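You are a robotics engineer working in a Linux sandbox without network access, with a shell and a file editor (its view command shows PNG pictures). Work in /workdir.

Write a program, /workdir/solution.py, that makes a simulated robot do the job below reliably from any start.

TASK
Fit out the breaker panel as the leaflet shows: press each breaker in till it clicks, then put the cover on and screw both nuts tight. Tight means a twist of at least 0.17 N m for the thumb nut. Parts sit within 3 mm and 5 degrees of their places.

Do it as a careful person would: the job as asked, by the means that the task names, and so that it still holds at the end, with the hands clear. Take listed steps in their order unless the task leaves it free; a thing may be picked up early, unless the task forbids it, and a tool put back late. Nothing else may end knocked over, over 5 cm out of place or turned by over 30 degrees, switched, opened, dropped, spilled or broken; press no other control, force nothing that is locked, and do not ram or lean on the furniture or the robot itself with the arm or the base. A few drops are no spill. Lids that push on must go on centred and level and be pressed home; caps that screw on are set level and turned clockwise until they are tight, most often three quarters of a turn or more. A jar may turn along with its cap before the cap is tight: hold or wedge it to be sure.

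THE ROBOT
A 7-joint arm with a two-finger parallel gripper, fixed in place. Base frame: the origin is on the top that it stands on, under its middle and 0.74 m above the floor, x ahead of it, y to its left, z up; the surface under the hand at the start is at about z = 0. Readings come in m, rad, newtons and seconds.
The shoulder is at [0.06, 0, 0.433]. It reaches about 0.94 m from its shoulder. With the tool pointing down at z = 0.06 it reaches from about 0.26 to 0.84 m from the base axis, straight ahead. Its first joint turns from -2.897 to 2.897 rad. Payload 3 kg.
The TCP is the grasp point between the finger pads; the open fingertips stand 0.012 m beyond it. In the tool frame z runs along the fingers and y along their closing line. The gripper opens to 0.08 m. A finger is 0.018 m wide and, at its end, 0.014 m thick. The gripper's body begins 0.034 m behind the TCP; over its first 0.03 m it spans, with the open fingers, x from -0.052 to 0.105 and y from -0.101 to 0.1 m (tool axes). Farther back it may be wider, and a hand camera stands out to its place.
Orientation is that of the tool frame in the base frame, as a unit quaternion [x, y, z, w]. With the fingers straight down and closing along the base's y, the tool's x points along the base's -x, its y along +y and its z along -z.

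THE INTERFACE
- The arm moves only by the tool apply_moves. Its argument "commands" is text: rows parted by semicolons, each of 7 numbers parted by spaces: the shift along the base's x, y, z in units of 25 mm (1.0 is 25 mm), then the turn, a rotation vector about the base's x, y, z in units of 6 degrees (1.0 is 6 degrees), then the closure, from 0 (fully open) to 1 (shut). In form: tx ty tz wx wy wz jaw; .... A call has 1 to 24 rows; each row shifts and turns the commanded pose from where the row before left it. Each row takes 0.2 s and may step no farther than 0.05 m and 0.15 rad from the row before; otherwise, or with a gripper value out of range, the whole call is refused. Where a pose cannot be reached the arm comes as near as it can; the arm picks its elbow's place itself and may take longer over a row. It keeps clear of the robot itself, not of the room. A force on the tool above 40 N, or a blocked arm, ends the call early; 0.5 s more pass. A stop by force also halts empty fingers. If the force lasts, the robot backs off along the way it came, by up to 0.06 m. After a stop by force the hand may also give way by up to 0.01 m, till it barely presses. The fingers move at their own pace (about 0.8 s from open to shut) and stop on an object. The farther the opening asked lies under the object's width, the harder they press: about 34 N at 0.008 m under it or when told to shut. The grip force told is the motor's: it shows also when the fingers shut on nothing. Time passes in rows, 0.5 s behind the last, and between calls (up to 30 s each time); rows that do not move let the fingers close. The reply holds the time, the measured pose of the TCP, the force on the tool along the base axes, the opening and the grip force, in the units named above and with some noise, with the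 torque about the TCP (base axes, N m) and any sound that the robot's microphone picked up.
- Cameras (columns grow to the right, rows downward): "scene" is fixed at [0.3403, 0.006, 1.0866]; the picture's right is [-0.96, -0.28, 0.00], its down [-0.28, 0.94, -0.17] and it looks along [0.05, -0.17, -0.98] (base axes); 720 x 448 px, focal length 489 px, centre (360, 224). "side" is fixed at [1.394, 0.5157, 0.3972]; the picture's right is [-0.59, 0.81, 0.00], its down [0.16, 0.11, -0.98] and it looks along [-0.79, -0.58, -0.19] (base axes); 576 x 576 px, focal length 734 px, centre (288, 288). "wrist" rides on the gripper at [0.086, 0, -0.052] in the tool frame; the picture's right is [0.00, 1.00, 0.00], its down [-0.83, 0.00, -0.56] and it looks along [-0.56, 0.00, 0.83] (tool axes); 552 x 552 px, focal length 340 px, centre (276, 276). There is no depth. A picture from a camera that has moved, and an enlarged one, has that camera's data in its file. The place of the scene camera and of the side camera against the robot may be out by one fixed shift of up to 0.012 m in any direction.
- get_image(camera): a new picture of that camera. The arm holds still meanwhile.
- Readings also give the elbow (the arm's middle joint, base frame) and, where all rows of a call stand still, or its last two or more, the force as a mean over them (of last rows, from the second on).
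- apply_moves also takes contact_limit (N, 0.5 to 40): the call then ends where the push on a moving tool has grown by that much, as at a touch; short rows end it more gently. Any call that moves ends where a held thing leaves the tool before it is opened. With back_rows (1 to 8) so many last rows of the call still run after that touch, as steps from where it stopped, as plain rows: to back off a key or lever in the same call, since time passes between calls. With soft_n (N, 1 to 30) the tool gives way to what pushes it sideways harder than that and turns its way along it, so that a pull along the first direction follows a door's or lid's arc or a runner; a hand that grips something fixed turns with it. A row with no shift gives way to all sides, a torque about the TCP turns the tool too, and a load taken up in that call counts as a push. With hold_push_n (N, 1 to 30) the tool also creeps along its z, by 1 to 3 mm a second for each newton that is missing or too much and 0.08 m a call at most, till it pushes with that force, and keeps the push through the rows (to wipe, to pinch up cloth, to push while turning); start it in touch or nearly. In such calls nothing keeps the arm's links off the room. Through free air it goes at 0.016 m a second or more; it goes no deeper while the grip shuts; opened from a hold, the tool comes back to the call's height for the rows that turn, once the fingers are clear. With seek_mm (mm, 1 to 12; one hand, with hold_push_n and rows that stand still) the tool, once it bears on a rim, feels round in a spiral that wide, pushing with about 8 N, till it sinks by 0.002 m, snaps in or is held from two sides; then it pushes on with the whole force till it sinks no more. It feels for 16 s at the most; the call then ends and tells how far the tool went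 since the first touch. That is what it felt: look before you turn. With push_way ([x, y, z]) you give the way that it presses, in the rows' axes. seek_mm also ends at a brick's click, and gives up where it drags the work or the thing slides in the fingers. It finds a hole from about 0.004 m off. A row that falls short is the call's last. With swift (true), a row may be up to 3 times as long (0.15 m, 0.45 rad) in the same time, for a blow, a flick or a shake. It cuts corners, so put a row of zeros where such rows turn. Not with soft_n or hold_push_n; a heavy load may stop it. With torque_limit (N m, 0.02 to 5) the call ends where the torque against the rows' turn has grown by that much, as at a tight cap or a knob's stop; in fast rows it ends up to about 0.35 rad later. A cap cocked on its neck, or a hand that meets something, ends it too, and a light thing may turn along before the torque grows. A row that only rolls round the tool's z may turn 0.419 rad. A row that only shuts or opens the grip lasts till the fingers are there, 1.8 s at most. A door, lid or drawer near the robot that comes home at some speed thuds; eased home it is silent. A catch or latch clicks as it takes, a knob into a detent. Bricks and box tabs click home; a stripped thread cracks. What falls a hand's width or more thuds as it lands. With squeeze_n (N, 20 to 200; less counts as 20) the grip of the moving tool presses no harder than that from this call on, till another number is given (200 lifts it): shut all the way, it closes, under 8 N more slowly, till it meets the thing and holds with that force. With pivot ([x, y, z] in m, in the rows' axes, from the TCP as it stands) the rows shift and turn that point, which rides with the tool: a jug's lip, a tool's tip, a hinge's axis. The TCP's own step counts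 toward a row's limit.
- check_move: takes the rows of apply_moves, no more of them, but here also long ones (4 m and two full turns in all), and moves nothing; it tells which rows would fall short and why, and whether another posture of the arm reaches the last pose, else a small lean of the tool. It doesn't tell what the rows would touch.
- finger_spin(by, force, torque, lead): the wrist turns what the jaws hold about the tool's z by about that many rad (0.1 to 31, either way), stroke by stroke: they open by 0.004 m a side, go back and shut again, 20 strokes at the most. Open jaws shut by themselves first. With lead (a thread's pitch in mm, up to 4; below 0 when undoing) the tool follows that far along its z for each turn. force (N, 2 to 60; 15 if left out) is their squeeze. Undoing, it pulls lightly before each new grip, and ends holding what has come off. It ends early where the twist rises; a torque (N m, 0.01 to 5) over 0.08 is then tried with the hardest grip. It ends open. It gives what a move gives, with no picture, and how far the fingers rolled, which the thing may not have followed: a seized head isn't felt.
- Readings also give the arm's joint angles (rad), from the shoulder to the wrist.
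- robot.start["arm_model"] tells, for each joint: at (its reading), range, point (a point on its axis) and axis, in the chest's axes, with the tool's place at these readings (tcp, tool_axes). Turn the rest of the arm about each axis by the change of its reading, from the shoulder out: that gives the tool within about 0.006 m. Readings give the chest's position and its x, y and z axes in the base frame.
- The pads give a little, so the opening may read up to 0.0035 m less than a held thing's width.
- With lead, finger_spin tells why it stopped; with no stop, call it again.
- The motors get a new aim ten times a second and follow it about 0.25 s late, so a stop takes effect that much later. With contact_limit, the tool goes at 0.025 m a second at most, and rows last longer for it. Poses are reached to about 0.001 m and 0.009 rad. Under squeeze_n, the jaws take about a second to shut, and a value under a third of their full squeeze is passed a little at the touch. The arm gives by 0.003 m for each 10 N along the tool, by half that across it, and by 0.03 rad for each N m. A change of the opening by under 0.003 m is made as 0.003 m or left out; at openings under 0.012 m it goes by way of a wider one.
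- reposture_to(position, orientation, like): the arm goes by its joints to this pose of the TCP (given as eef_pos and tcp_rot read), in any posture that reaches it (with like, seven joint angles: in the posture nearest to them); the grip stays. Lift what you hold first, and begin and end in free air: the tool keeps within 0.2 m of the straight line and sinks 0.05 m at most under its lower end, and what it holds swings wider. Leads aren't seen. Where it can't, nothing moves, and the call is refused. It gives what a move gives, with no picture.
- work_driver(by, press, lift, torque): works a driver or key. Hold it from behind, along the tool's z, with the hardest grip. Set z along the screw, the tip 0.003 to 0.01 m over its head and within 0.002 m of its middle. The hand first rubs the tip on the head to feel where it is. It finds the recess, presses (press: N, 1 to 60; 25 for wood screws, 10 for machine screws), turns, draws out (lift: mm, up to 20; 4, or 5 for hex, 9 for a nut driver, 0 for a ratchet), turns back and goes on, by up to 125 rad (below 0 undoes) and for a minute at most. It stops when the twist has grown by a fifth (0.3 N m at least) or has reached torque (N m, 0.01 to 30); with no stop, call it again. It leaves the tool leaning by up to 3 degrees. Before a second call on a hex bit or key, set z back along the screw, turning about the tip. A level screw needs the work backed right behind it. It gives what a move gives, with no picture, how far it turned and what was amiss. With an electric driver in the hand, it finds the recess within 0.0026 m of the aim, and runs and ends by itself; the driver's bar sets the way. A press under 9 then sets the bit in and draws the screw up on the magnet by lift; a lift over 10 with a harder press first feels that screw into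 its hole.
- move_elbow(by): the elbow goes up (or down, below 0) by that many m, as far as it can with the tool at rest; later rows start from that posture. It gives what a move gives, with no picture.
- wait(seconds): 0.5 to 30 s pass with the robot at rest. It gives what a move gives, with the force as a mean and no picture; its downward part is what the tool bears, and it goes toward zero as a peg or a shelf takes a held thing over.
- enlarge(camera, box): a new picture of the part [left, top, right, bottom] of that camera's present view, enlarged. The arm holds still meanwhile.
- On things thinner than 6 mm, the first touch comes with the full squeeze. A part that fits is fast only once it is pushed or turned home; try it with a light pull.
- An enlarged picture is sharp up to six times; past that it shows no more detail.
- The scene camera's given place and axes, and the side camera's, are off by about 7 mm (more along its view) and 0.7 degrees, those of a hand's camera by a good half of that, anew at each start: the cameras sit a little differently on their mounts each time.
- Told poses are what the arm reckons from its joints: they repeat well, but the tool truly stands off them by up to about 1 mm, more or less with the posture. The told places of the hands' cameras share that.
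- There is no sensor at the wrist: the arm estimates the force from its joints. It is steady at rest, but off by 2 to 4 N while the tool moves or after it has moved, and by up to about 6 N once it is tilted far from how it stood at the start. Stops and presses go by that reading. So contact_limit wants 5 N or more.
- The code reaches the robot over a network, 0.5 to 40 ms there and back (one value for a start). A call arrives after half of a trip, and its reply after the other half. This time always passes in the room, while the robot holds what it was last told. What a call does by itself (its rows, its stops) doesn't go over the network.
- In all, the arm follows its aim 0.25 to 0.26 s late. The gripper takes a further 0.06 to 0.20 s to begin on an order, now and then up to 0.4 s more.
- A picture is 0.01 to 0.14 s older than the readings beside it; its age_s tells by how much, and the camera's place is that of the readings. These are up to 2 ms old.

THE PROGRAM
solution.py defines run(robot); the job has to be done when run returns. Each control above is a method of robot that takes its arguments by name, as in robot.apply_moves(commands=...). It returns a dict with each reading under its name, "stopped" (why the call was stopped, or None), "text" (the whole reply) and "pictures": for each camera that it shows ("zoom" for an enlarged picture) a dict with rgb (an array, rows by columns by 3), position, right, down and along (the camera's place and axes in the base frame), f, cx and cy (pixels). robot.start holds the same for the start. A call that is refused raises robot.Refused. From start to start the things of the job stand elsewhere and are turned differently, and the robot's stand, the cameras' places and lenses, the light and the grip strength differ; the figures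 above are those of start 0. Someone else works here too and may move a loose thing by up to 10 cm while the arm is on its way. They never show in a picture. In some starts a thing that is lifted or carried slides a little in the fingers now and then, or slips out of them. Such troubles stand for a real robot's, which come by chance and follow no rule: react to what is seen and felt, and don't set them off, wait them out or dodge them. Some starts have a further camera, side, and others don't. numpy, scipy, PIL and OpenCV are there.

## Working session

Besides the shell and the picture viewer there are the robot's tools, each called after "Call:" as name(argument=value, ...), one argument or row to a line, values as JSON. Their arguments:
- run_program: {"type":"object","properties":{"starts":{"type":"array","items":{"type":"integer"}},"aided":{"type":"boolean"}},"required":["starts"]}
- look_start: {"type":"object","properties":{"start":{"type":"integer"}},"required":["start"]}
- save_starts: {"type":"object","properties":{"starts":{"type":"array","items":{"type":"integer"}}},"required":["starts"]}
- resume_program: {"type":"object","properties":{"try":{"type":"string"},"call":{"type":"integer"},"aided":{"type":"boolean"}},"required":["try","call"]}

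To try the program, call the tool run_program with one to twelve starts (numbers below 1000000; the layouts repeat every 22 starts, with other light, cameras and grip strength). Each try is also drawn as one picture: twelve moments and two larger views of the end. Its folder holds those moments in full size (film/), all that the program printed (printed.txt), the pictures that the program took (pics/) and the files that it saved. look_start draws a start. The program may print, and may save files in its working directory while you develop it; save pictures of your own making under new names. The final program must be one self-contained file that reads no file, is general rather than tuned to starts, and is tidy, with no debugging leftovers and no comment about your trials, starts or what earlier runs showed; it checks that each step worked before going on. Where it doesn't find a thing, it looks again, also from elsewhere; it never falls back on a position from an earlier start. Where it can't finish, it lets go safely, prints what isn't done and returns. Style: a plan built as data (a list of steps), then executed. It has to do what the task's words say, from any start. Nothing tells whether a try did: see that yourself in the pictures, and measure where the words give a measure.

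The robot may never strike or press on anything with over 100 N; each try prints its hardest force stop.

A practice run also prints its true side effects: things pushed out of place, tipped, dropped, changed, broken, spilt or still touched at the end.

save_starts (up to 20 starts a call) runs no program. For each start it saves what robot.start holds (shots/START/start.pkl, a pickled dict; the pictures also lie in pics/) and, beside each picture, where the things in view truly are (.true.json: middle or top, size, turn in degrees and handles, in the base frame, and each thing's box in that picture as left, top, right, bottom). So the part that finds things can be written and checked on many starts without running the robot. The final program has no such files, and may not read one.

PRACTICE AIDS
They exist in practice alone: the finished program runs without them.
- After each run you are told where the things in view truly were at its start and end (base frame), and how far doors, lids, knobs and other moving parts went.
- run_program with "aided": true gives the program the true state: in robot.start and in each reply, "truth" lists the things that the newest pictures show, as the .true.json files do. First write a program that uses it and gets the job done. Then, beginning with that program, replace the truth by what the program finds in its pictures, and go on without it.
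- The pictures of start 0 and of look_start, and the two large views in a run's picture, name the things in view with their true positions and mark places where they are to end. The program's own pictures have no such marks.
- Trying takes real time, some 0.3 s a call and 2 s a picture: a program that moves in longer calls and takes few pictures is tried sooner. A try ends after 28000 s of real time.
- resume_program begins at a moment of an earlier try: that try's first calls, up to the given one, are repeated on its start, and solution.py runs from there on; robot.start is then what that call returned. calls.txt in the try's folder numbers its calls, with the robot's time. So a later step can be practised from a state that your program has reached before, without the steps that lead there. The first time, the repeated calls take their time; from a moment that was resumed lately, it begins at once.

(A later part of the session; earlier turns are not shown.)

View /workdir/v/m.png

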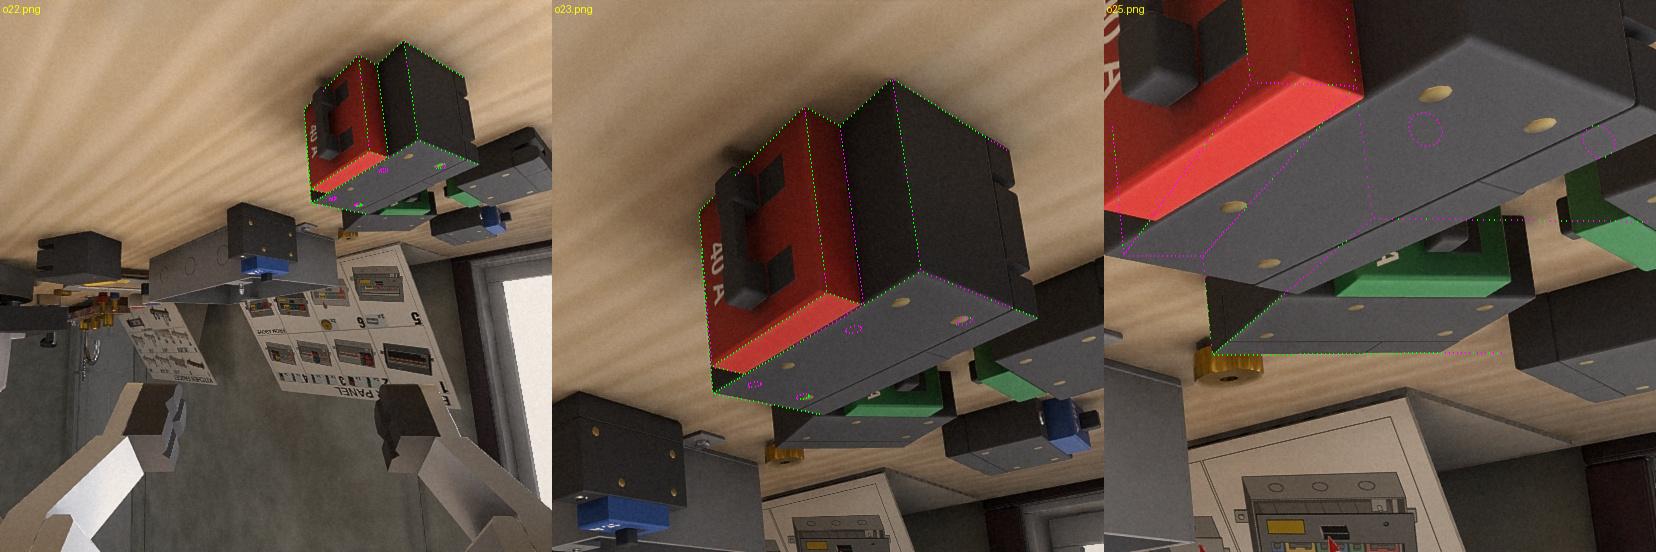

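```bash
cd /workdir && ls -la . src dev runs && wc -l src/*.py && cat src/a_head.py src/b_shapes.py
```

```text
.:
total 108
drwxr-xr-x  9 agent agent  4096 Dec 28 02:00 .
drwxr-xr-x 22 root  root   4096 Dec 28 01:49 ..
drwxr-xr-x  2 agent agent  4096 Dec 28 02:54 dev
drwxr-xr-x  2 agent agent  4096 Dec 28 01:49 pics
drwxr-xr-x 20 agent agent  4096 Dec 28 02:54 runs
drwxr-xr-x 24 agent agent  4096 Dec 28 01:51 shots
-rw-r--r--  1 agent agent 71860 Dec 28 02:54 solution.py
drwxr-xr-x  2 agent agent  4096 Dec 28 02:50 src
drwxr-xr-x  3 agent agent  4096 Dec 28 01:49 start0
drwxr-xr-x  2 agent agent  4096 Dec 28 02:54 v

dev:
total 312
drwxr-xr-x 2 agent agent   4096 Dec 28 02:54 .
drwxr-xr-x 9 agent agent   4096 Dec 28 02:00 ..
-rw-r--r-- 1 agent agent  68950 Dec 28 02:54 _all.py
-rw-r--r-- 1 agent agent    389 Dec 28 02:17 build.py
-rw-r--r-- 1 agent agent   3686 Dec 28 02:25 cal.pkl
-rw-r--r-- 1 agent agent    622 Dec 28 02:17 e1.py
-rw-r--r-- 1 agent agent   1718 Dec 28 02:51 e2.py
-rw-r--r-- 1 agent agent   1036 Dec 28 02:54 e3.py
-rw-r--r-- 1 agent agent   3391 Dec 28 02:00 edge0.py
-rw-r--r-- 1 agent agent   3098 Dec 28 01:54 exlib.py
-rw-r--r-- 1 agent agent   1874 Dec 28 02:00 exp2.py
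-rw-r--r-- 1 agent agent   3710 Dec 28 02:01 fitgeo.py
-rw-r--r-- 1 agent agent   1494 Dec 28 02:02 fitgeo2.py
-rw-r--r-- 1 agent agent   2482 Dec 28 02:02 fitgeo3.py
-rw-r--r-- 1 agent agent   1681 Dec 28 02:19 lib.py
-rw-r--r-- 1 agent agent    444 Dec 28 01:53 mont.py
-rw-r--r-- 1 agent agent    176 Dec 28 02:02 mount0.npy
-rw-r--r-- 1 agent agent   3686 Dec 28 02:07 panels.pkl
-rw-r--r-- 1 agent agent   1870 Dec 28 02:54 rec.py
-rw-r--r-- 1 agent agent 109095 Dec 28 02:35 rows.pkl
-rw-r--r-- 1 agent agent    825 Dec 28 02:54 t.py
-rw-r--r-- 1 agent agent   1186 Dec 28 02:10 t_arm.py
-rw-r--r-- 1 agent agent    717 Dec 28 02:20 t_cal.py
-rw-r--r-- 1 agent agent   1494 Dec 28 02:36 t_det.py
-rw-r--r-- 1 agent agent   1434 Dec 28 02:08 t_leaf.py
-rw-r--r-- 1 agent agent    793 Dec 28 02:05 t_panel.py
-rw-r--r-- 1 agent agent   1093 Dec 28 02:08 t_ped.py
-rw-r--r-- 1 agent agent   1437 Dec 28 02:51 t_plan.py
-rw-r--r-- 1 agent agent    629 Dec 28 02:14 t_things.py
-rw-r--r-- 1 agent agent   3357 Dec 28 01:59 tri.py
-rw-r--r-- 1 agent agent  19704 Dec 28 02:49 worlds.pkl
-rw-r--r-- 1 agent agent   2517 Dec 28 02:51 x_common.py

runs:
total 80
drwxr-xr-x 20 agent agent 4096 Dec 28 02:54 .
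drwxr-xr-x  9 agent agent 4096 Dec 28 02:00 ..
drwxr-xr-x  3 agent agent 4096 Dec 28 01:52 003_start3
drwxr-xr-x  4 agent agent 4096 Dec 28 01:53 004_start0
drwxr-xr-x  4 agent agent 4096 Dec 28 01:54 005_start0
drwxr-xr-x  4 agent agent 4096 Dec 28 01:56 006_start0
drwxr-xr-x  4 agent agent 4096 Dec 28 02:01 007_start0
drwxr-xr-x  4 agent agent 4096 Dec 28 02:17 008_start0
drwxr-xr-x  4 agent agent 4096 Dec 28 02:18 009_start1
drwxr-xr-x  4 agent agent 4096 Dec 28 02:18 009_start11
drwxr-xr-x  4 agent agent 4096 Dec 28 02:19 009_start13
drwxr-xr-x  4 agent agent 4096 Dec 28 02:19 009_start14
drwxr-xr-x  4 agent agent 4096 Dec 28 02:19 009_start15
drwxr-xr-x  4 agent agent 4096 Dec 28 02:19 009_start3
drwxr-xr-x  4 agent agent 4096 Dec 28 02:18 009_start4
drwxr-xr-x  4 agent agent 4096 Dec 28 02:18 009_start5
drwxr-xr-x  4 agent agent 4096 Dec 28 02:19 009_start8
drwxr-xr-x  4 agent agent 4096 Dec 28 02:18 009_start9
drwxr-xr-x  4 agent agent 4096 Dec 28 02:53 010_start14
drwxr-xr-x  4 agent agent 4096 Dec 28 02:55 011_start14

src:
total 100
drwxr-xr-x 2 agent agent  4096 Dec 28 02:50 .
drwxr-xr-x 9 agent agent  4096 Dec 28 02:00 ..
-rw-r--r-- 1 agent agent  2366 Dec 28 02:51 a_head.py
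-rw-r--r-- 1 agent agent  5416 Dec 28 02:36 b_shapes.py
-rw-r--r-- 1 agent agent 10439 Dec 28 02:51 c_vision.py
-rw-r--r-- 1 agent agent  5066 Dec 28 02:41 d_find.py
-rw-r--r-- 1 agent agent  9509 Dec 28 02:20 e_arm.py
-rw-r--r-- 1 agent agent  6338 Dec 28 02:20 f_hand.py
-rw-r--r-- 1 agent agent  3186 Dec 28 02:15 g_grips.py
-rw-r--r-- 1 agent agent  8214 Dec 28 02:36 h_parts.py
-rw-r--r-- 1 agent agent  6908 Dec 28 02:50 j_bench.py
-rw-r--r-- 1 agent agent  4666 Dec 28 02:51 k_survey.py
-rw-r--r-- 1 agent agent  6842 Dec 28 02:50 l_plan.py
   94 src/a_head.py
  132 src/b_shapes.py
  210 src/c_vision.py
   89 src/d_find.py
  165 src/e_arm.py
  130 src/f_hand.py
   61 src/g_grips.py
  134 src/h_parts.py
  141 src/j_bench.py
   96 src/k_survey.py
  131 src/l_plan.py
 1383 total
"""Fit out the breaker panel: press in six breakers, put the cover on, tighten two thumb nuts.

Lengths are metres and poses are 4 x 4 matrices. The wrist camera is calibrated on the panel,
every part is located by fitting an edge model of it to pictures, and every hand pose is checked
against a box model of the table top and a model of the arm before the arm goes there.
"""
from copy import copy
from dataclasses import dataclass
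from functools import cache
from itertools import product

import cv2
import numpy as np
from scipy.sparse.csgraph import dijkstra
from scipy.spatial import Delaunay
from scipy.spatial.transform import Rotation

MM = 0.001
DEG = np.pi / 180
X, Y, Z = np.eye(3)


class Trouble(Exception):
    """A step did not work."""


# ---------------------------------------------------------------- poses

def unit(v):
    return np.asarray(v, float) / np.linalg.norm(v)


def frame(position=(0, 0, 0), axes=None):
    pose = np.eye(4)
    pose[:3, 3] = position
    if axes is not None:
        pose[:3, :3] = axes
    return pose


def shift(x=0.0, y=0.0, z=0.0):
    return frame((x, y, z))


def turn(axis, angle):
    return frame(axes=Rotation.from_rotvec(np.asarray(axis, float) * angle).as_matrix())


def twist(six):
    """The pose made of a shift and a rotation vector."""
    return frame(six[:3], cv2.Rodrigues(np.asarray(six[3:], float))[0])


def flat(x, y, yaw, z=0.0):
    return shift(x, y, z) @ turn(Z, yaw)


def inverse(pose):
    return frame(-pose[:3, :3].T @ pose[:3, 3], pose[:3, :3].T)


def carry(pose, points):
    return np.asarray(points, float) @ pose[:3, :3].T + pose[:3, 3]


def rotation_vector(axes):
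    return Rotation.from_matrix(axes).as_rotvec()


def apart(a, b):
    """Distance and angle between two poses."""
    cosine = (np.trace(a[:3, :3].T @ b[:3, :3]) - 1) / 2
    return np.linalg.norm(a[:3, 3] - b[:3, 3]), np.arccos(np.clip(cosine, -1, 1))


def near(a, b, distance, angle):
    off, askew = apart(a, b)
    return off <= distance and askew <= angle


def between(a, b, share):
    swing = rotation_vector(b[:3, :3] @ a[:3, :3].T) * share
    return frame(a[:3, 3] + share * (b[:3, 3] - a[:3, 3]),
                 Rotation.from_rotvec(swing).as_matrix() @ a[:3, :3])


def heading(v):
    return np.arctan2(v[1], v[0])


def wrap(angle):
    return (angle + np.pi) % (2 * np.pi) - np.pi


# ---------------------------------------------------------------- the kit (figures in mm)

def box(x0, x1, y0, y1, z0, z1):
    return np.array([[x0, y0, z0], [x1, y1, z1]]) * MM


def corners(solid):
    return np.array(list(product(*np.transpose(solid))))


def line(a, b):
    return [np.array([a, b]) * MM]


def outline(points):
    points = np.array(points) * MM
    return list(np.stack([points, np.roll(points, -1, 0)], 1))


def rectangle(x0, x1, y0, y1, z):
    return outline([(x0, y0, z), (x1, y0, z), (x1, y1, z), (x0, y1, z)])


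def ring(centre, radius, u=X, v=Y, sides=12):
    angles = np.arange(sides)[:, None] * 2 * np.pi / sides
    radius *= 1 + (np.pi / sides) ** 2 / 3
    return outline(np.array(centre) + radius * (np.cos(angles) * u + np.sin(angles) * v))


def uprights(xs, ys, z0, z1):
    return [line((x, y, z0), (x, y, z1))[0] for x in xs for y in ys]


@dataclass
class Shape:
    edges: list                                  # what shows in a picture
    solids: list                                 # what hides edges
    hull: list                                   # what the hand keeps clear of

    @property
    def middle(self):
        return (np.min(self.hull, (0, 1)) + np.max(self.hull, (0, 1))) / 2


PITCH = 25.4 * MM
TRAY_Z = 13.2 * MM
RIM_Z = 66.3 * MM
STUD_Z = 79.5 * MM
STUDS = {"front": (-80, -61), "back": (50, 61)}
SHOULDER_Z = 52 * MM
BREAKER_HEIGHT = 74 * MM
RIVETS = ((28, 22), (27, 44), (-12, 44), (-28, 20))
PLATE = 2 * MM
COVER_REST_Z = 18 * MM
HANDLE_Y = -52 * MM
NUT_RADIUS = 12.1 * MM
NUT_HEIGHT = 14 * MM


def panel_shape():
    edges = (rectangle(-119, 119, -78, 78, 66.3) + rectangle(-116, 116, -75, 75, 66.3)
             + rectangle(-119, 119, -78, 78, 0) + rectangle(-100.2, 100.2, 17.8, 32.2, 13.4)
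             + rectangle(-39.8, 89.8, -65.9, -57.1, 17) + rectangle(-101.7, 101.7, 45.7, 62.1, 3.6))
    solids = [box(-119, 119, -78, -75, 0, 66.3), box(-119, 119, 75, 78, 0, 66.3),
              box(-119, -116, -78, 78, 0, 66.3), box(116, 119, -78, 78, 0, 66.3),
              box(-119, 119, -78, 78, -5, 3.6), box(-39.8, 89.8, -65.9, -57.1, 0, 17)]
    solids += [box(-108, 108, -43, -38.5, 0, 20), box(-108, 108, 38.5, 43, 0, 20),
               box(-108, -102, -43, 43, 0, 20), box(102, 108, -43, 43, 0, 20)]
    hull = solids[:4] + [box(-119, 119, -78, 78, 0, 23), box(-141, 141, -12, 12, 0, 8)]
    for x in (np.arange(8) - 3.5) * PITCH / MM:
        solids.append(box(x - 1.3, x + 1.3, 17, 33, 0, 23))
    for x, y in STUDS.values():
        inner, outer = np.sign(y) * 52, np.sign(y) * 75
        edges += rectangle(x - 11, x + 11, inner, outer, 66.3) + ring((x, y, 79.5), 2)
        fittings = [box(x - 11, x + 11, *sorted((inner, outer)), 64, 66.3),
                    box(x - 2.7, x + 2.7, y - 2.7, y + 2.7, 60, 79.3)]
        solids += fittings
        hull += fittings
    return Shape(edges, solids, hull)


def breaker_shape(poles):
    """Origin under the middle, x across, y towards the bus bar, z towards the toggle."""
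    half = poles * 12.7 - 0.45
    toggle = poles * 12.7 - 8.7
    solids = [box(-half, half, -38, 38, 0, 52), box(-half, half, -22, 22, 52, 64.7),
              box(-toggle, toggle, -3, 5, 64.7, 74)]
    edges = (rectangle(-half, half, -37.9, 37.9, 51.9) + rectangle(1 - half, half - 1, -37, 37, 0.4)
             + uprights((-half, half), (-37.9, 37.9), 3, 52)
             + rectangle(-half, half, -21.9, 21.9, 64.6) + uprights((-half, half), (-21.9, 21.9), 52, 64)
             + [line((-half, y, 52), (half, y, 52))[0] for y in (-22, 22)])
    for x, (y, z) in product((-half, half), RIVETS):
        edges += ring((x, y, z), 2.05, Y, Z)
    return Shape(edges, solids, solids)


def cover_shape():
    edges = (rectangle(-120.9, 120.9, -79.9, 79.9, 2) + rectangle(-103, 103, -23.7, 23.7, 2)
             + rectangle(-101.2, 101.2, 26.6, 39.7, 2) + rectangle(45, 105.2, -68.9, -40.8, 2)
             + rectangle(-19.6, 19.6, -57.7, -46.3, 23.4) + uprights((-19.6, 19.6), (-57.7, -46.3), 4, 22))
    for x, y in STUDS.values():
        edges += ring((x, y, 2), 3.6)
    solids = [box(-121, 121, -80, -23.7, 0, 2), box(-121, 121, 23.7, 80, 0, 2),
              box(-121, -103, -80, 80, 0, 2), box(103, 121, -80, 80, 0, 2), box(-20, 20, -58, -46, 0, 24)]
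    return Shape(edges, solids, [box(-121, 121, -80, 80, 0, 2), solids[-1]])


def nut_shape():
    edges = ring((0, 0, 14), 12, sides=24) + ring((0, 0, 14), 3.3) + ring((0, 0, 4), 12, sides=24)
    solids = [box(-x, x, -y, y, 4, 14) for x, y in ((11.7, 3.2), (10.5, 6), (8.6, 8.6), (6, 10.5), (3.2, 11.7))]
    return Shape(edges, solids, [box(-12.5, 12.5, -12.5, 12.5, 0, 14)])


def leaflet_shape():
    """The printed face, x across it and y up it from the middle of its foot."""
    edges = rectangle(-210, 210, 0, 303, 0) + rectangle(-202, 202, 7, 273, 0) + line((-202, 140, 0), (202, 140, 0))
    for x in (-101, 0, 101):
        edges += line((x, 7, 0), (x, 273, 0))
    return Shape(edges, [box(-210, 210, 0, 303, -3, 0)], [box(-214, 214, -4, 307, -150, 4)])


LEAFLET = leaflet_shape()
LEAFLET_LEAN = turn(X, 60 * DEG)
PANEL = panel_shape()
COVER = cover_shape()
NUT = nut_shape()
POLES = {"red": 2, "yellow": 2, "green": 1, "blue": 1}
BREAKERS = {colour: breaker_shape(poles) for colour, poles in POLES.items()}
SHAPES = {**BREAKERS, "cover": COVER, "nut": NUT}
KIT = {"red": 1, "yellow": 1, "green": 2, "blue": 2, "cover": 1, "nut": 2}
```

```bash
cd /workdir && cat src/c_vision.py src/d_find.py
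```

```text
# ---------------------------------------------------------------- pictures and edge fitting

def hidden(points, eye, solids):
    """Which points lie behind one of the boxes, seen from the eye."""
    solids = np.asarray(solids) + [[0.3 * MM], [-0.3 * MM]]
    way = eye - points
    way[np.abs(way) < 1e-9] = 1e-9
    enter, leave = 0.0, 1.0
    for k in range(3):
        low, high = ((solids[:, side, k, None] - points[:, k]) / way[:, k] for side in (0, 1))
        enter, leave = np.maximum(enter, np.minimum(low, high)), np.minimum(leave, np.maximum(low, high))
    return (enter < leave).any(0)


def ramp(value, low, high):
    return np.clip((value - low) / (high - low), 0, 1)


class View:
    """A picture, its camera, and the things that block its sight as (pose, boxes)."""

    def __init__(self, picture, mount=None, blinds=()):
        self.rgb = np.asarray(picture["rgb"])
        self.size = np.array(self.rgb.shape[1::-1])
        self.focal = float(picture["f"])
        self.centre = np.array([picture["cx"], picture["cy"]], float)
        axes = np.array([picture["right"], picture["down"], picture["along"]]).T
        self.told = frame(picture["position"], Rotation.from_matrix(axes).as_matrix())
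        self.pose = self.told if mount is None else self.told @ mount
        self.blinds = list(blinds)
        smooth = cv2.GaussianBlur(self.rgb.astype(np.float32), (0, 0), 0.7)
        self.tone = np.sqrt(smooth + 8)
        red, green, blue = np.log(smooth + 12).transpose(2, 0, 1)
        # Lightness, red against blue, and green against both: a colour cast only shifts these.
        self.tint = np.dstack([(red + green + blue) / 3, red - blue, 2 * green - red - blue])

    @property
    def eye(self):
        return self.pose[:3, 3]

    def within(self, pose):
        """The same view, told in the frame of a pose."""
        moved = copy(self)
        moved.pose = inverse(pose) @ self.pose
        moved.blinds = [(inverse(pose) @ place, solids) for place, solids in self.blinds]
        return moved

    def project(self, points):
        local = carry(inverse(self.pose), points)
        return self.centre + self.focal * local[..., :2] / np.maximum(local[..., 2:], 1e-4)

    def on_level(self, pixels, z):
        pixels = np.asarray(pixels, float)
        rays = np.concatenate([(pixels - self.centre) / self.focal, np.ones(pixels.shape[:-1] + (1,))], -1)
        rays = rays @ self.pose[:3, :3].T
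        return self.eye + rays * (z - self.eye[2]) / np.minimum(rays[..., 2:], -1e-3)

    def scale(self, point):
        """Pixels to the metre at that point."""
        return self.focal / max((point - self.eye) @ self.pose[:3, 2], 0.02)

    def shows(self, points, blinds=(), border=2):
        pixels = self.project(points)
        seen = ((pixels > border) & (pixels < self.size - border)).all(-1)
        for pose, solids in [*self.blinds, *blinds]:
            back = inverse(pose)
            seen &= ~hidden(carry(back, points), carry(back, self.eye), solids)
        return seen

    def read(self, image, pixels, smoothing=cv2.INTER_LINEAR):
        grid = np.clip(np.asarray(pixels) - 0.5, -10, 10000).astype(np.float32)
        grid = grid if grid.ndim == 3 else grid[:, None]
        values = cv2.remap(image, grid[..., 0], grid[..., 1], smoothing, borderMode=cv2.BORDER_REPLICATE)
        return values if np.ndim(pixels) == 3 else values[:, 0]


def match_edges(view, shape, pose, reach, blinds):
    """Points on the model's visible edges with the picture's edge that lies within reach of each."""
    edges = carry(pose, shape.edges)
    ends = view.project(edges)
    counts = np.clip(np.linalg.norm(ends[:, 1] - ends[:, 0], axis=1) / 4, 1, 70).astype(int)
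    which = np.repeat(np.arange(len(edges)), counts)
    share = np.concatenate([(np.arange(n) + 0.5) / n for n in counts])[:, None]
    span = edges[which, 1] - edges[which, 0]
    points = edges[which, 0] + share * span
    seen = view.shows(points, [(pose, shape.solids), *blinds], reach + 2)
    points, span = points[seen], span[seen]
    if len(points) < 8:
        return None
    pixels = view.project(points)
    along = view.project(points + 1e-3 * span) - pixels
    along /= np.linalg.norm(along, axis=1, keepdims=True) + 1e-12
    across = along[:, ::-1] * [-1, 1]
    steps = np.arange(-reach - 1, reach + 1.01, 0.5)
    track = pixels[:, None] + steps[:, None] * across[:, None]
    profile = sum(view.read(view.tone, track + side * along[:, None], cv2.INTER_CUBIC) for side in (-1.3, 0, 1.3))
    slope = np.linalg.norm(profile[:, 2:] - profile[:, :-2], axis=2) / 3
    inner, steps = slope[:, 1:-1], steps[2:-2]
    merit = np.sqrt(inner) * np.exp(-(steps / reach) ** 2) * (inner >= slope[:, :-2]) * (inner > slope[:, 2:])
    best, rows = merit.argmax(1), np.arange(len(points))
    before, peak, after = slope[rows, best], slope[rows, best + 1], slope[rows, best + 2]
    aside = steps[best] + np.clip(0.25 * (before - after) / np.minimum(before - 2 * peak + after, -1e-6), -0.5, 0.5)
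    weight = ramp(peak, 0.1, 0.45) * (merit.max(1) > 0)
    return carry(inverse(pose), points), pixels + aside[:, None] * across, across, weight


def edge_errors(view, pose, matches):
    """Misses in pixels, and how they change as the thing or the camera shifts and turns."""
    model, found, across, _ = matches
    points = carry(pose, model)
    local = carry(inverse(view.pose), points)
    flat_on = local[:, :2] / local[:, 2:]
    miss = ((view.centre + view.focal * flat_on - found) * across).sum(1)
    pull = np.column_stack([across, -(across * flat_on).sum(1)]) * view.focal / local[:, 2:]
    in_base = pull @ view.pose[:3, :3].T
    return (miss, np.hstack([in_base, np.cross(points - pose[:3, 3], in_base)]),
            -np.hstack([pull, np.cross(local, pull)]))


def nudged(pose, six):
    """The pose shifted and turned about its own origin, along the base's axes."""
    return frame(pose[:3, 3] + six[:3], twist(six)[:3, :3] @ pose[:3, :3])


def offset(pose, goal):
    """The shift and turn that nudge a pose onto the goal."""
    return np.r_[goal[:3, 3] - pose[:3, 3], rotation_vector(goal[:3, :3] @ pose[:3, :3].T)]


@dataclass
class Fit:
    pose: np.ndarray
    support: float = 0.0     # share of the visible model edges that the picture confirms
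    points: int = 0


def leeway(slide, spin, rise=0.3 * MM, tilt=0.2 * DEG):
    return np.array([slide, slide, rise, tilt, tilt, spin])


def fit(views, shape, start, slack, blinds=(), reach=4 * MM, first=None):
    """Move a model onto the edges in the pictures; slack is how far the start may be off."""
    change, result = np.zeros(6) if first is None else offset(start, first), Fit(start)
    for share in (1, 0.7, 0.45, 0.3, 0.2, 0.1, 0):
        pose = nudged(start, change)
        reaches = [np.clip(round(share * reach * v.scale(pose[:3, 3])), 2, 30) for v in views]
        found = [(v, r, match_edges(v, shape, pose, r, blinds)) for v, r in zip(views, reaches)]
        found = [entry for entry in found if entry[2]]
        if not found:
            return Fit(start)
        for _ in range(3):
            normal, pull, hits = np.diag(4 / slack ** 2), 4 * change / slack ** 2, []
            for view, pixels, matches in found:
                miss, by_pose, _ = edge_errors(view, nudged(start, change), matches)
                weight = matches[3] / (1 + (miss / (0.3 * pixels)) ** 2)
                normal = normal + by_pose.T @ (by_pose * weight[:, None])
                pull = pull + by_pose.T @ (weight * miss)
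                hits.append(matches[3] * (np.abs(miss) < max(0.9, 0.4 * MM * view.scale(pose[:3, 3]))))
            change = change - np.linalg.solve(normal, pull)
        hits = np.concatenate(hits)
        result = Fit(nudged(start, change), hits.mean(), len(hits))
    return result


def best_fit(fits):
    return max(fits, key=lambda result: result.support * min(result.points, 100), default=Fit(np.eye(4)))


def search(views, shape, start, slack, blinds=(), hops=(9, 6, 3)):
    """Like fit, with fresh tries round the best one, since edges lie side by side."""
    best = fit(views, shape, start, slack, blinds, hops[0] * MM)
    for hop in np.array(hops) * MM:
        ways = [way * side for way in best.pose[:3, :3].T for side in (-1, 1) if np.abs(way) @ slack[:3] > hop / 2]
        if best.support < 0.9:
            best = best_fit([best, *(fit(views, shape, start, slack, blinds, 0.7 * hop, shift(*hop * way) @ best.pose)
                                     for way in ways)])
    return best


def calibrate(views, panel):
    """The wrist camera's place on its mount and the panel's pose, from views of the panel; and how many agree."""
    stiffness = 4 / np.r_[leeway(0.05, 0.2, 1.5 * MM, 0.2 * DEG), [6 * MM] * 2, 12 * MM, [0.6 * DEG] * 3,
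                          np.tile([0.1 * MM] * 3 + [0.02 * DEG] * 3, len(views))] ** 2
    state, fits = np.zeros(len(stiffness)), [Fit(panel)] * len(views)
    matches = [None] * len(views)
    for _ in range(2):
        for k, view in enumerate(views):
            view.pose = view.told @ twist(state[6:12])
            if fits[k].support < 0.82:
                again = search([view], PANEL, nudged(panel, state[:6]), leeway(0.03, 0.1, 0.012, 1 * DEG))
                if again.support > fits[k].support and again.points > 150:
                    fits[k], matches[k] = again, match_edges(view, PANEL, again.pose, 2, ())
        good = [k for k, each in enumerate(fits) if each.support > max(0.6, 0.87 * best_fit(fits).support)]
        for spread in (30, 10, 3, 1, 0.5, 0.5, 0.5):
            normal, pull = np.diag(stiffness), stiffness * state
            for k in good:
                own = slice(12 + 6 * k, 18 + 6 * k)
                views[k].pose = views[k].told @ twist(state[6:12] + state[own])
                miss, by_pose, by_camera = edge_errors(views[k], nudged(panel, state[:6]), matches[k])
                slopes = np.zeros((len(miss), len(state)))
                slopes[:, :6], slopes[:, 6:12], slopes[:, own] = by_pose, by_camera, by_camera
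                weight = matches[k][3] / (1 + (miss / spread) ** 2)
                normal += slopes.T @ (slopes * weight[:, None])
                pull += slopes.T @ (weight * miss)
            state -= np.linalg.solve(normal, pull)
    for view in views:
        view.pose = view.told @ twist(state[6:12])
    return twist(state[6:12]), nudged(panel, state[:6]), len(good)


# ---------------------------------------------------------------- finding things

LIGHT, WARM, GREEN = range(3)


def likely_places(view, z, centre, size, merit, count):
    """The best poses on a level for a pattern; merit(patch) scores it from the mean tints of rectangles."""
    step = 4 * MM
    ticks = np.arange(-size / 2, size / 2, step)
    grid = np.dstack([*np.meshgrid(ticks, ticks), np.zeros((len(ticks),) * 2)])
    found = []
    for yaw in np.arange(0, 360, 4) * DEG:
        level = flat(centre[0], centre[1], yaw, z)
        pixels = view.project(carry(level, grid))
        plan = view.read(view.tint, pixels)

        def patch(x0, x1, y0, y1):
            mean = cv2.blur(plan, (int((x1 - x0) * MM / step) | 1, int((y1 - y0) * MM / step) | 1))
            return np.roll(mean, (-round((y0 + y1) / 2 * MM / step), -round((x0 + x1) / 2 * MM / step)), (0, 1))

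        score = np.where(((pixels > 0) & (pixels < view.size)).all(-1), merit(patch), -9)
        for _ in range(2):
            row, column = np.unravel_index(score.argmax(), score.shape)
            found.append((score[row, column], level @ shift(ticks[column], ticks[row], -z)))
            score[max(row - 10, 0):row + 10, max(column - 10, 0):column + 10] = -9
    places = []
    for _, pose in sorted(found, key=lambda entry: -entry[0]):
        if len(places) < count and not any(near(pose, other, 15 * MM, 15 * DEG) for other in places):
            places.append(pose)
    return places


def panel_merit(patch):
    """A copper strip on a dark tray."""
    scores = []
    for x0, x1 in ((-98, -32), (-32, 32), (32, 98)):
        strip, tray, rail = patch(x0, x1, 20, 30), patch(x0, x1, -16, 12), patch(x0, x1, 37, 43)
        scores.append(np.minimum(strip[..., WARM] - np.maximum(tray[..., WARM], rail[..., WARM]), 0.6)
                      + 0.3 * np.clip(strip[..., LIGHT] - tray[..., LIGHT], -1, 0.5)
                      + 0.3 * np.clip(patch(x0, x1, -70, -46)[..., LIGHT] - tray[..., LIGHT], -1, 0.3))
    ends = np.maximum(patch(-118, -106, 20, 30)[..., WARM], patch(106, 118, 20, 30)[..., WARM])
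    return np.mean(scores, 0) + 0.5 * np.min(scores, 0) + 0.3 * np.minimum(patch(-98, 98, 20, 30)[..., WARM] - ends, 0.5)


def cover_merit(patch):
    """A grey plate with a yellow sticker, a black handle and a white strip."""
    plate = (patch(-110, -30, -72, -32) + patch(-110, 110, 46, 74)) / 2
    sticker, handle, strip = patch(50, 100, -65, -45), patch(-16, 16, -57, -47), patch(-98, 98, 29, 37)
    return (np.minimum(sticker[..., GREEN] - plate[..., GREEN], 0.7)
            + 0.5 * np.minimum(sticker[..., WARM] - plate[..., WARM], 1)
            + np.minimum(plate[..., LIGHT] - handle[..., LIGHT], 0.5)
            + 1.5 * np.minimum(strip[..., LIGHT] - plate[..., LIGHT], 0.3)
            - np.abs(strip[..., WARM] - plate[..., WARM]) / 2)


def find_panel(view):
    centre = view.on_level(view.centre, 0)
    places = likely_places(view, TRAY_Z, centre, 1.5, panel_merit, 5)
    return best_fit(fit([view], PANEL, place @ shift(x), leeway(0.03, 0.1, 8 * MM, 0.7 * DEG), reach=7 * MM)
                    for place in places for x in (-8 * MM, 0, 8 * MM))


def find_cover(view, around, blinds):
    places = likely_places(view, COVER_REST_Z + PLATE, around, 0.9, cover_merit, 4)
    slack = leeway(0.03, 0.1, 3 * MM, 1 * DEG)
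    rough = best_fit(fit([view], COVER, place @ shift(z=COVER_REST_Z), slack, blinds, 8 * MM) for place in places)
    return search([view], COVER, rough.pose, slack, blinds, (14, 7, 3)) if rough.support > 0.4 else rough


def find_leaflet(views, panel):
    """The leaflet behind the panel, by its eight dark drawings on light paper."""
    middles = np.array([(x, y, 0) for x in (-152, -51, 51, 152) for y in (58, 196)]) * MM
    drawings = middles[:, None] + np.array([(-22, 0, 0), (0, 0, 0), (22, 0, 0), (0, -14, 0), (0, 14, 0)]) * MM
    paper = middles[:, None] + np.array([(-25, -44, 0), (20, -44, 0), (-20, 45, 0), (-46, -30, 0), (46, 30, 0)]) * MM
    poses = np.array([panel @ flat(x, y, yaw) @ LEAFLET_LEAN for x, y, yaw in product(
        np.arange(-0.24, 0.24, 0.012), np.arange(0.09, 0.3, 0.008), np.arange(-24, 25, 3) * DEG)])
    spots = np.einsum("nij,kj->nki", poses[:, :3, :3], np.r_[paper, drawings].reshape(-1, 3)) + poses[:, None, :3, 3]
    score = np.zeros(len(poses))
    for view in views:
        pixels = view.project(spots)
        light = view.read(cv2.GaussianBlur(view.tint[..., LIGHT], (0, 0), 2), pixels).reshape(len(poses), 2, 8, -1).mean(3)
        inside = ((pixels > 0) & (pixels < view.size)).reshape(len(poses), 2, 8, -1).all((1, 3))
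        score += (np.clip(light[:, 0] - light[:, 1], -0.4, 0.4) * inside).sum(1)
    slack, blinds = leeway(0.03, 0.1, 3 * MM), [(panel, PANEL.solids[:5])]
    rough = best_fit(fit(views, LEAFLET, poses[k], slack, blinds, 8 * MM) for k in np.argsort(-score)[:6])
    rough = search(views, LEAFLET, rough.pose, slack, blinds, (14, 7))
    return best_fit(search(views, LEAFLET, rough.pose @ shift(x), slack, blinds, (7,)) for x in (-0.101, 0, 0.101))
```

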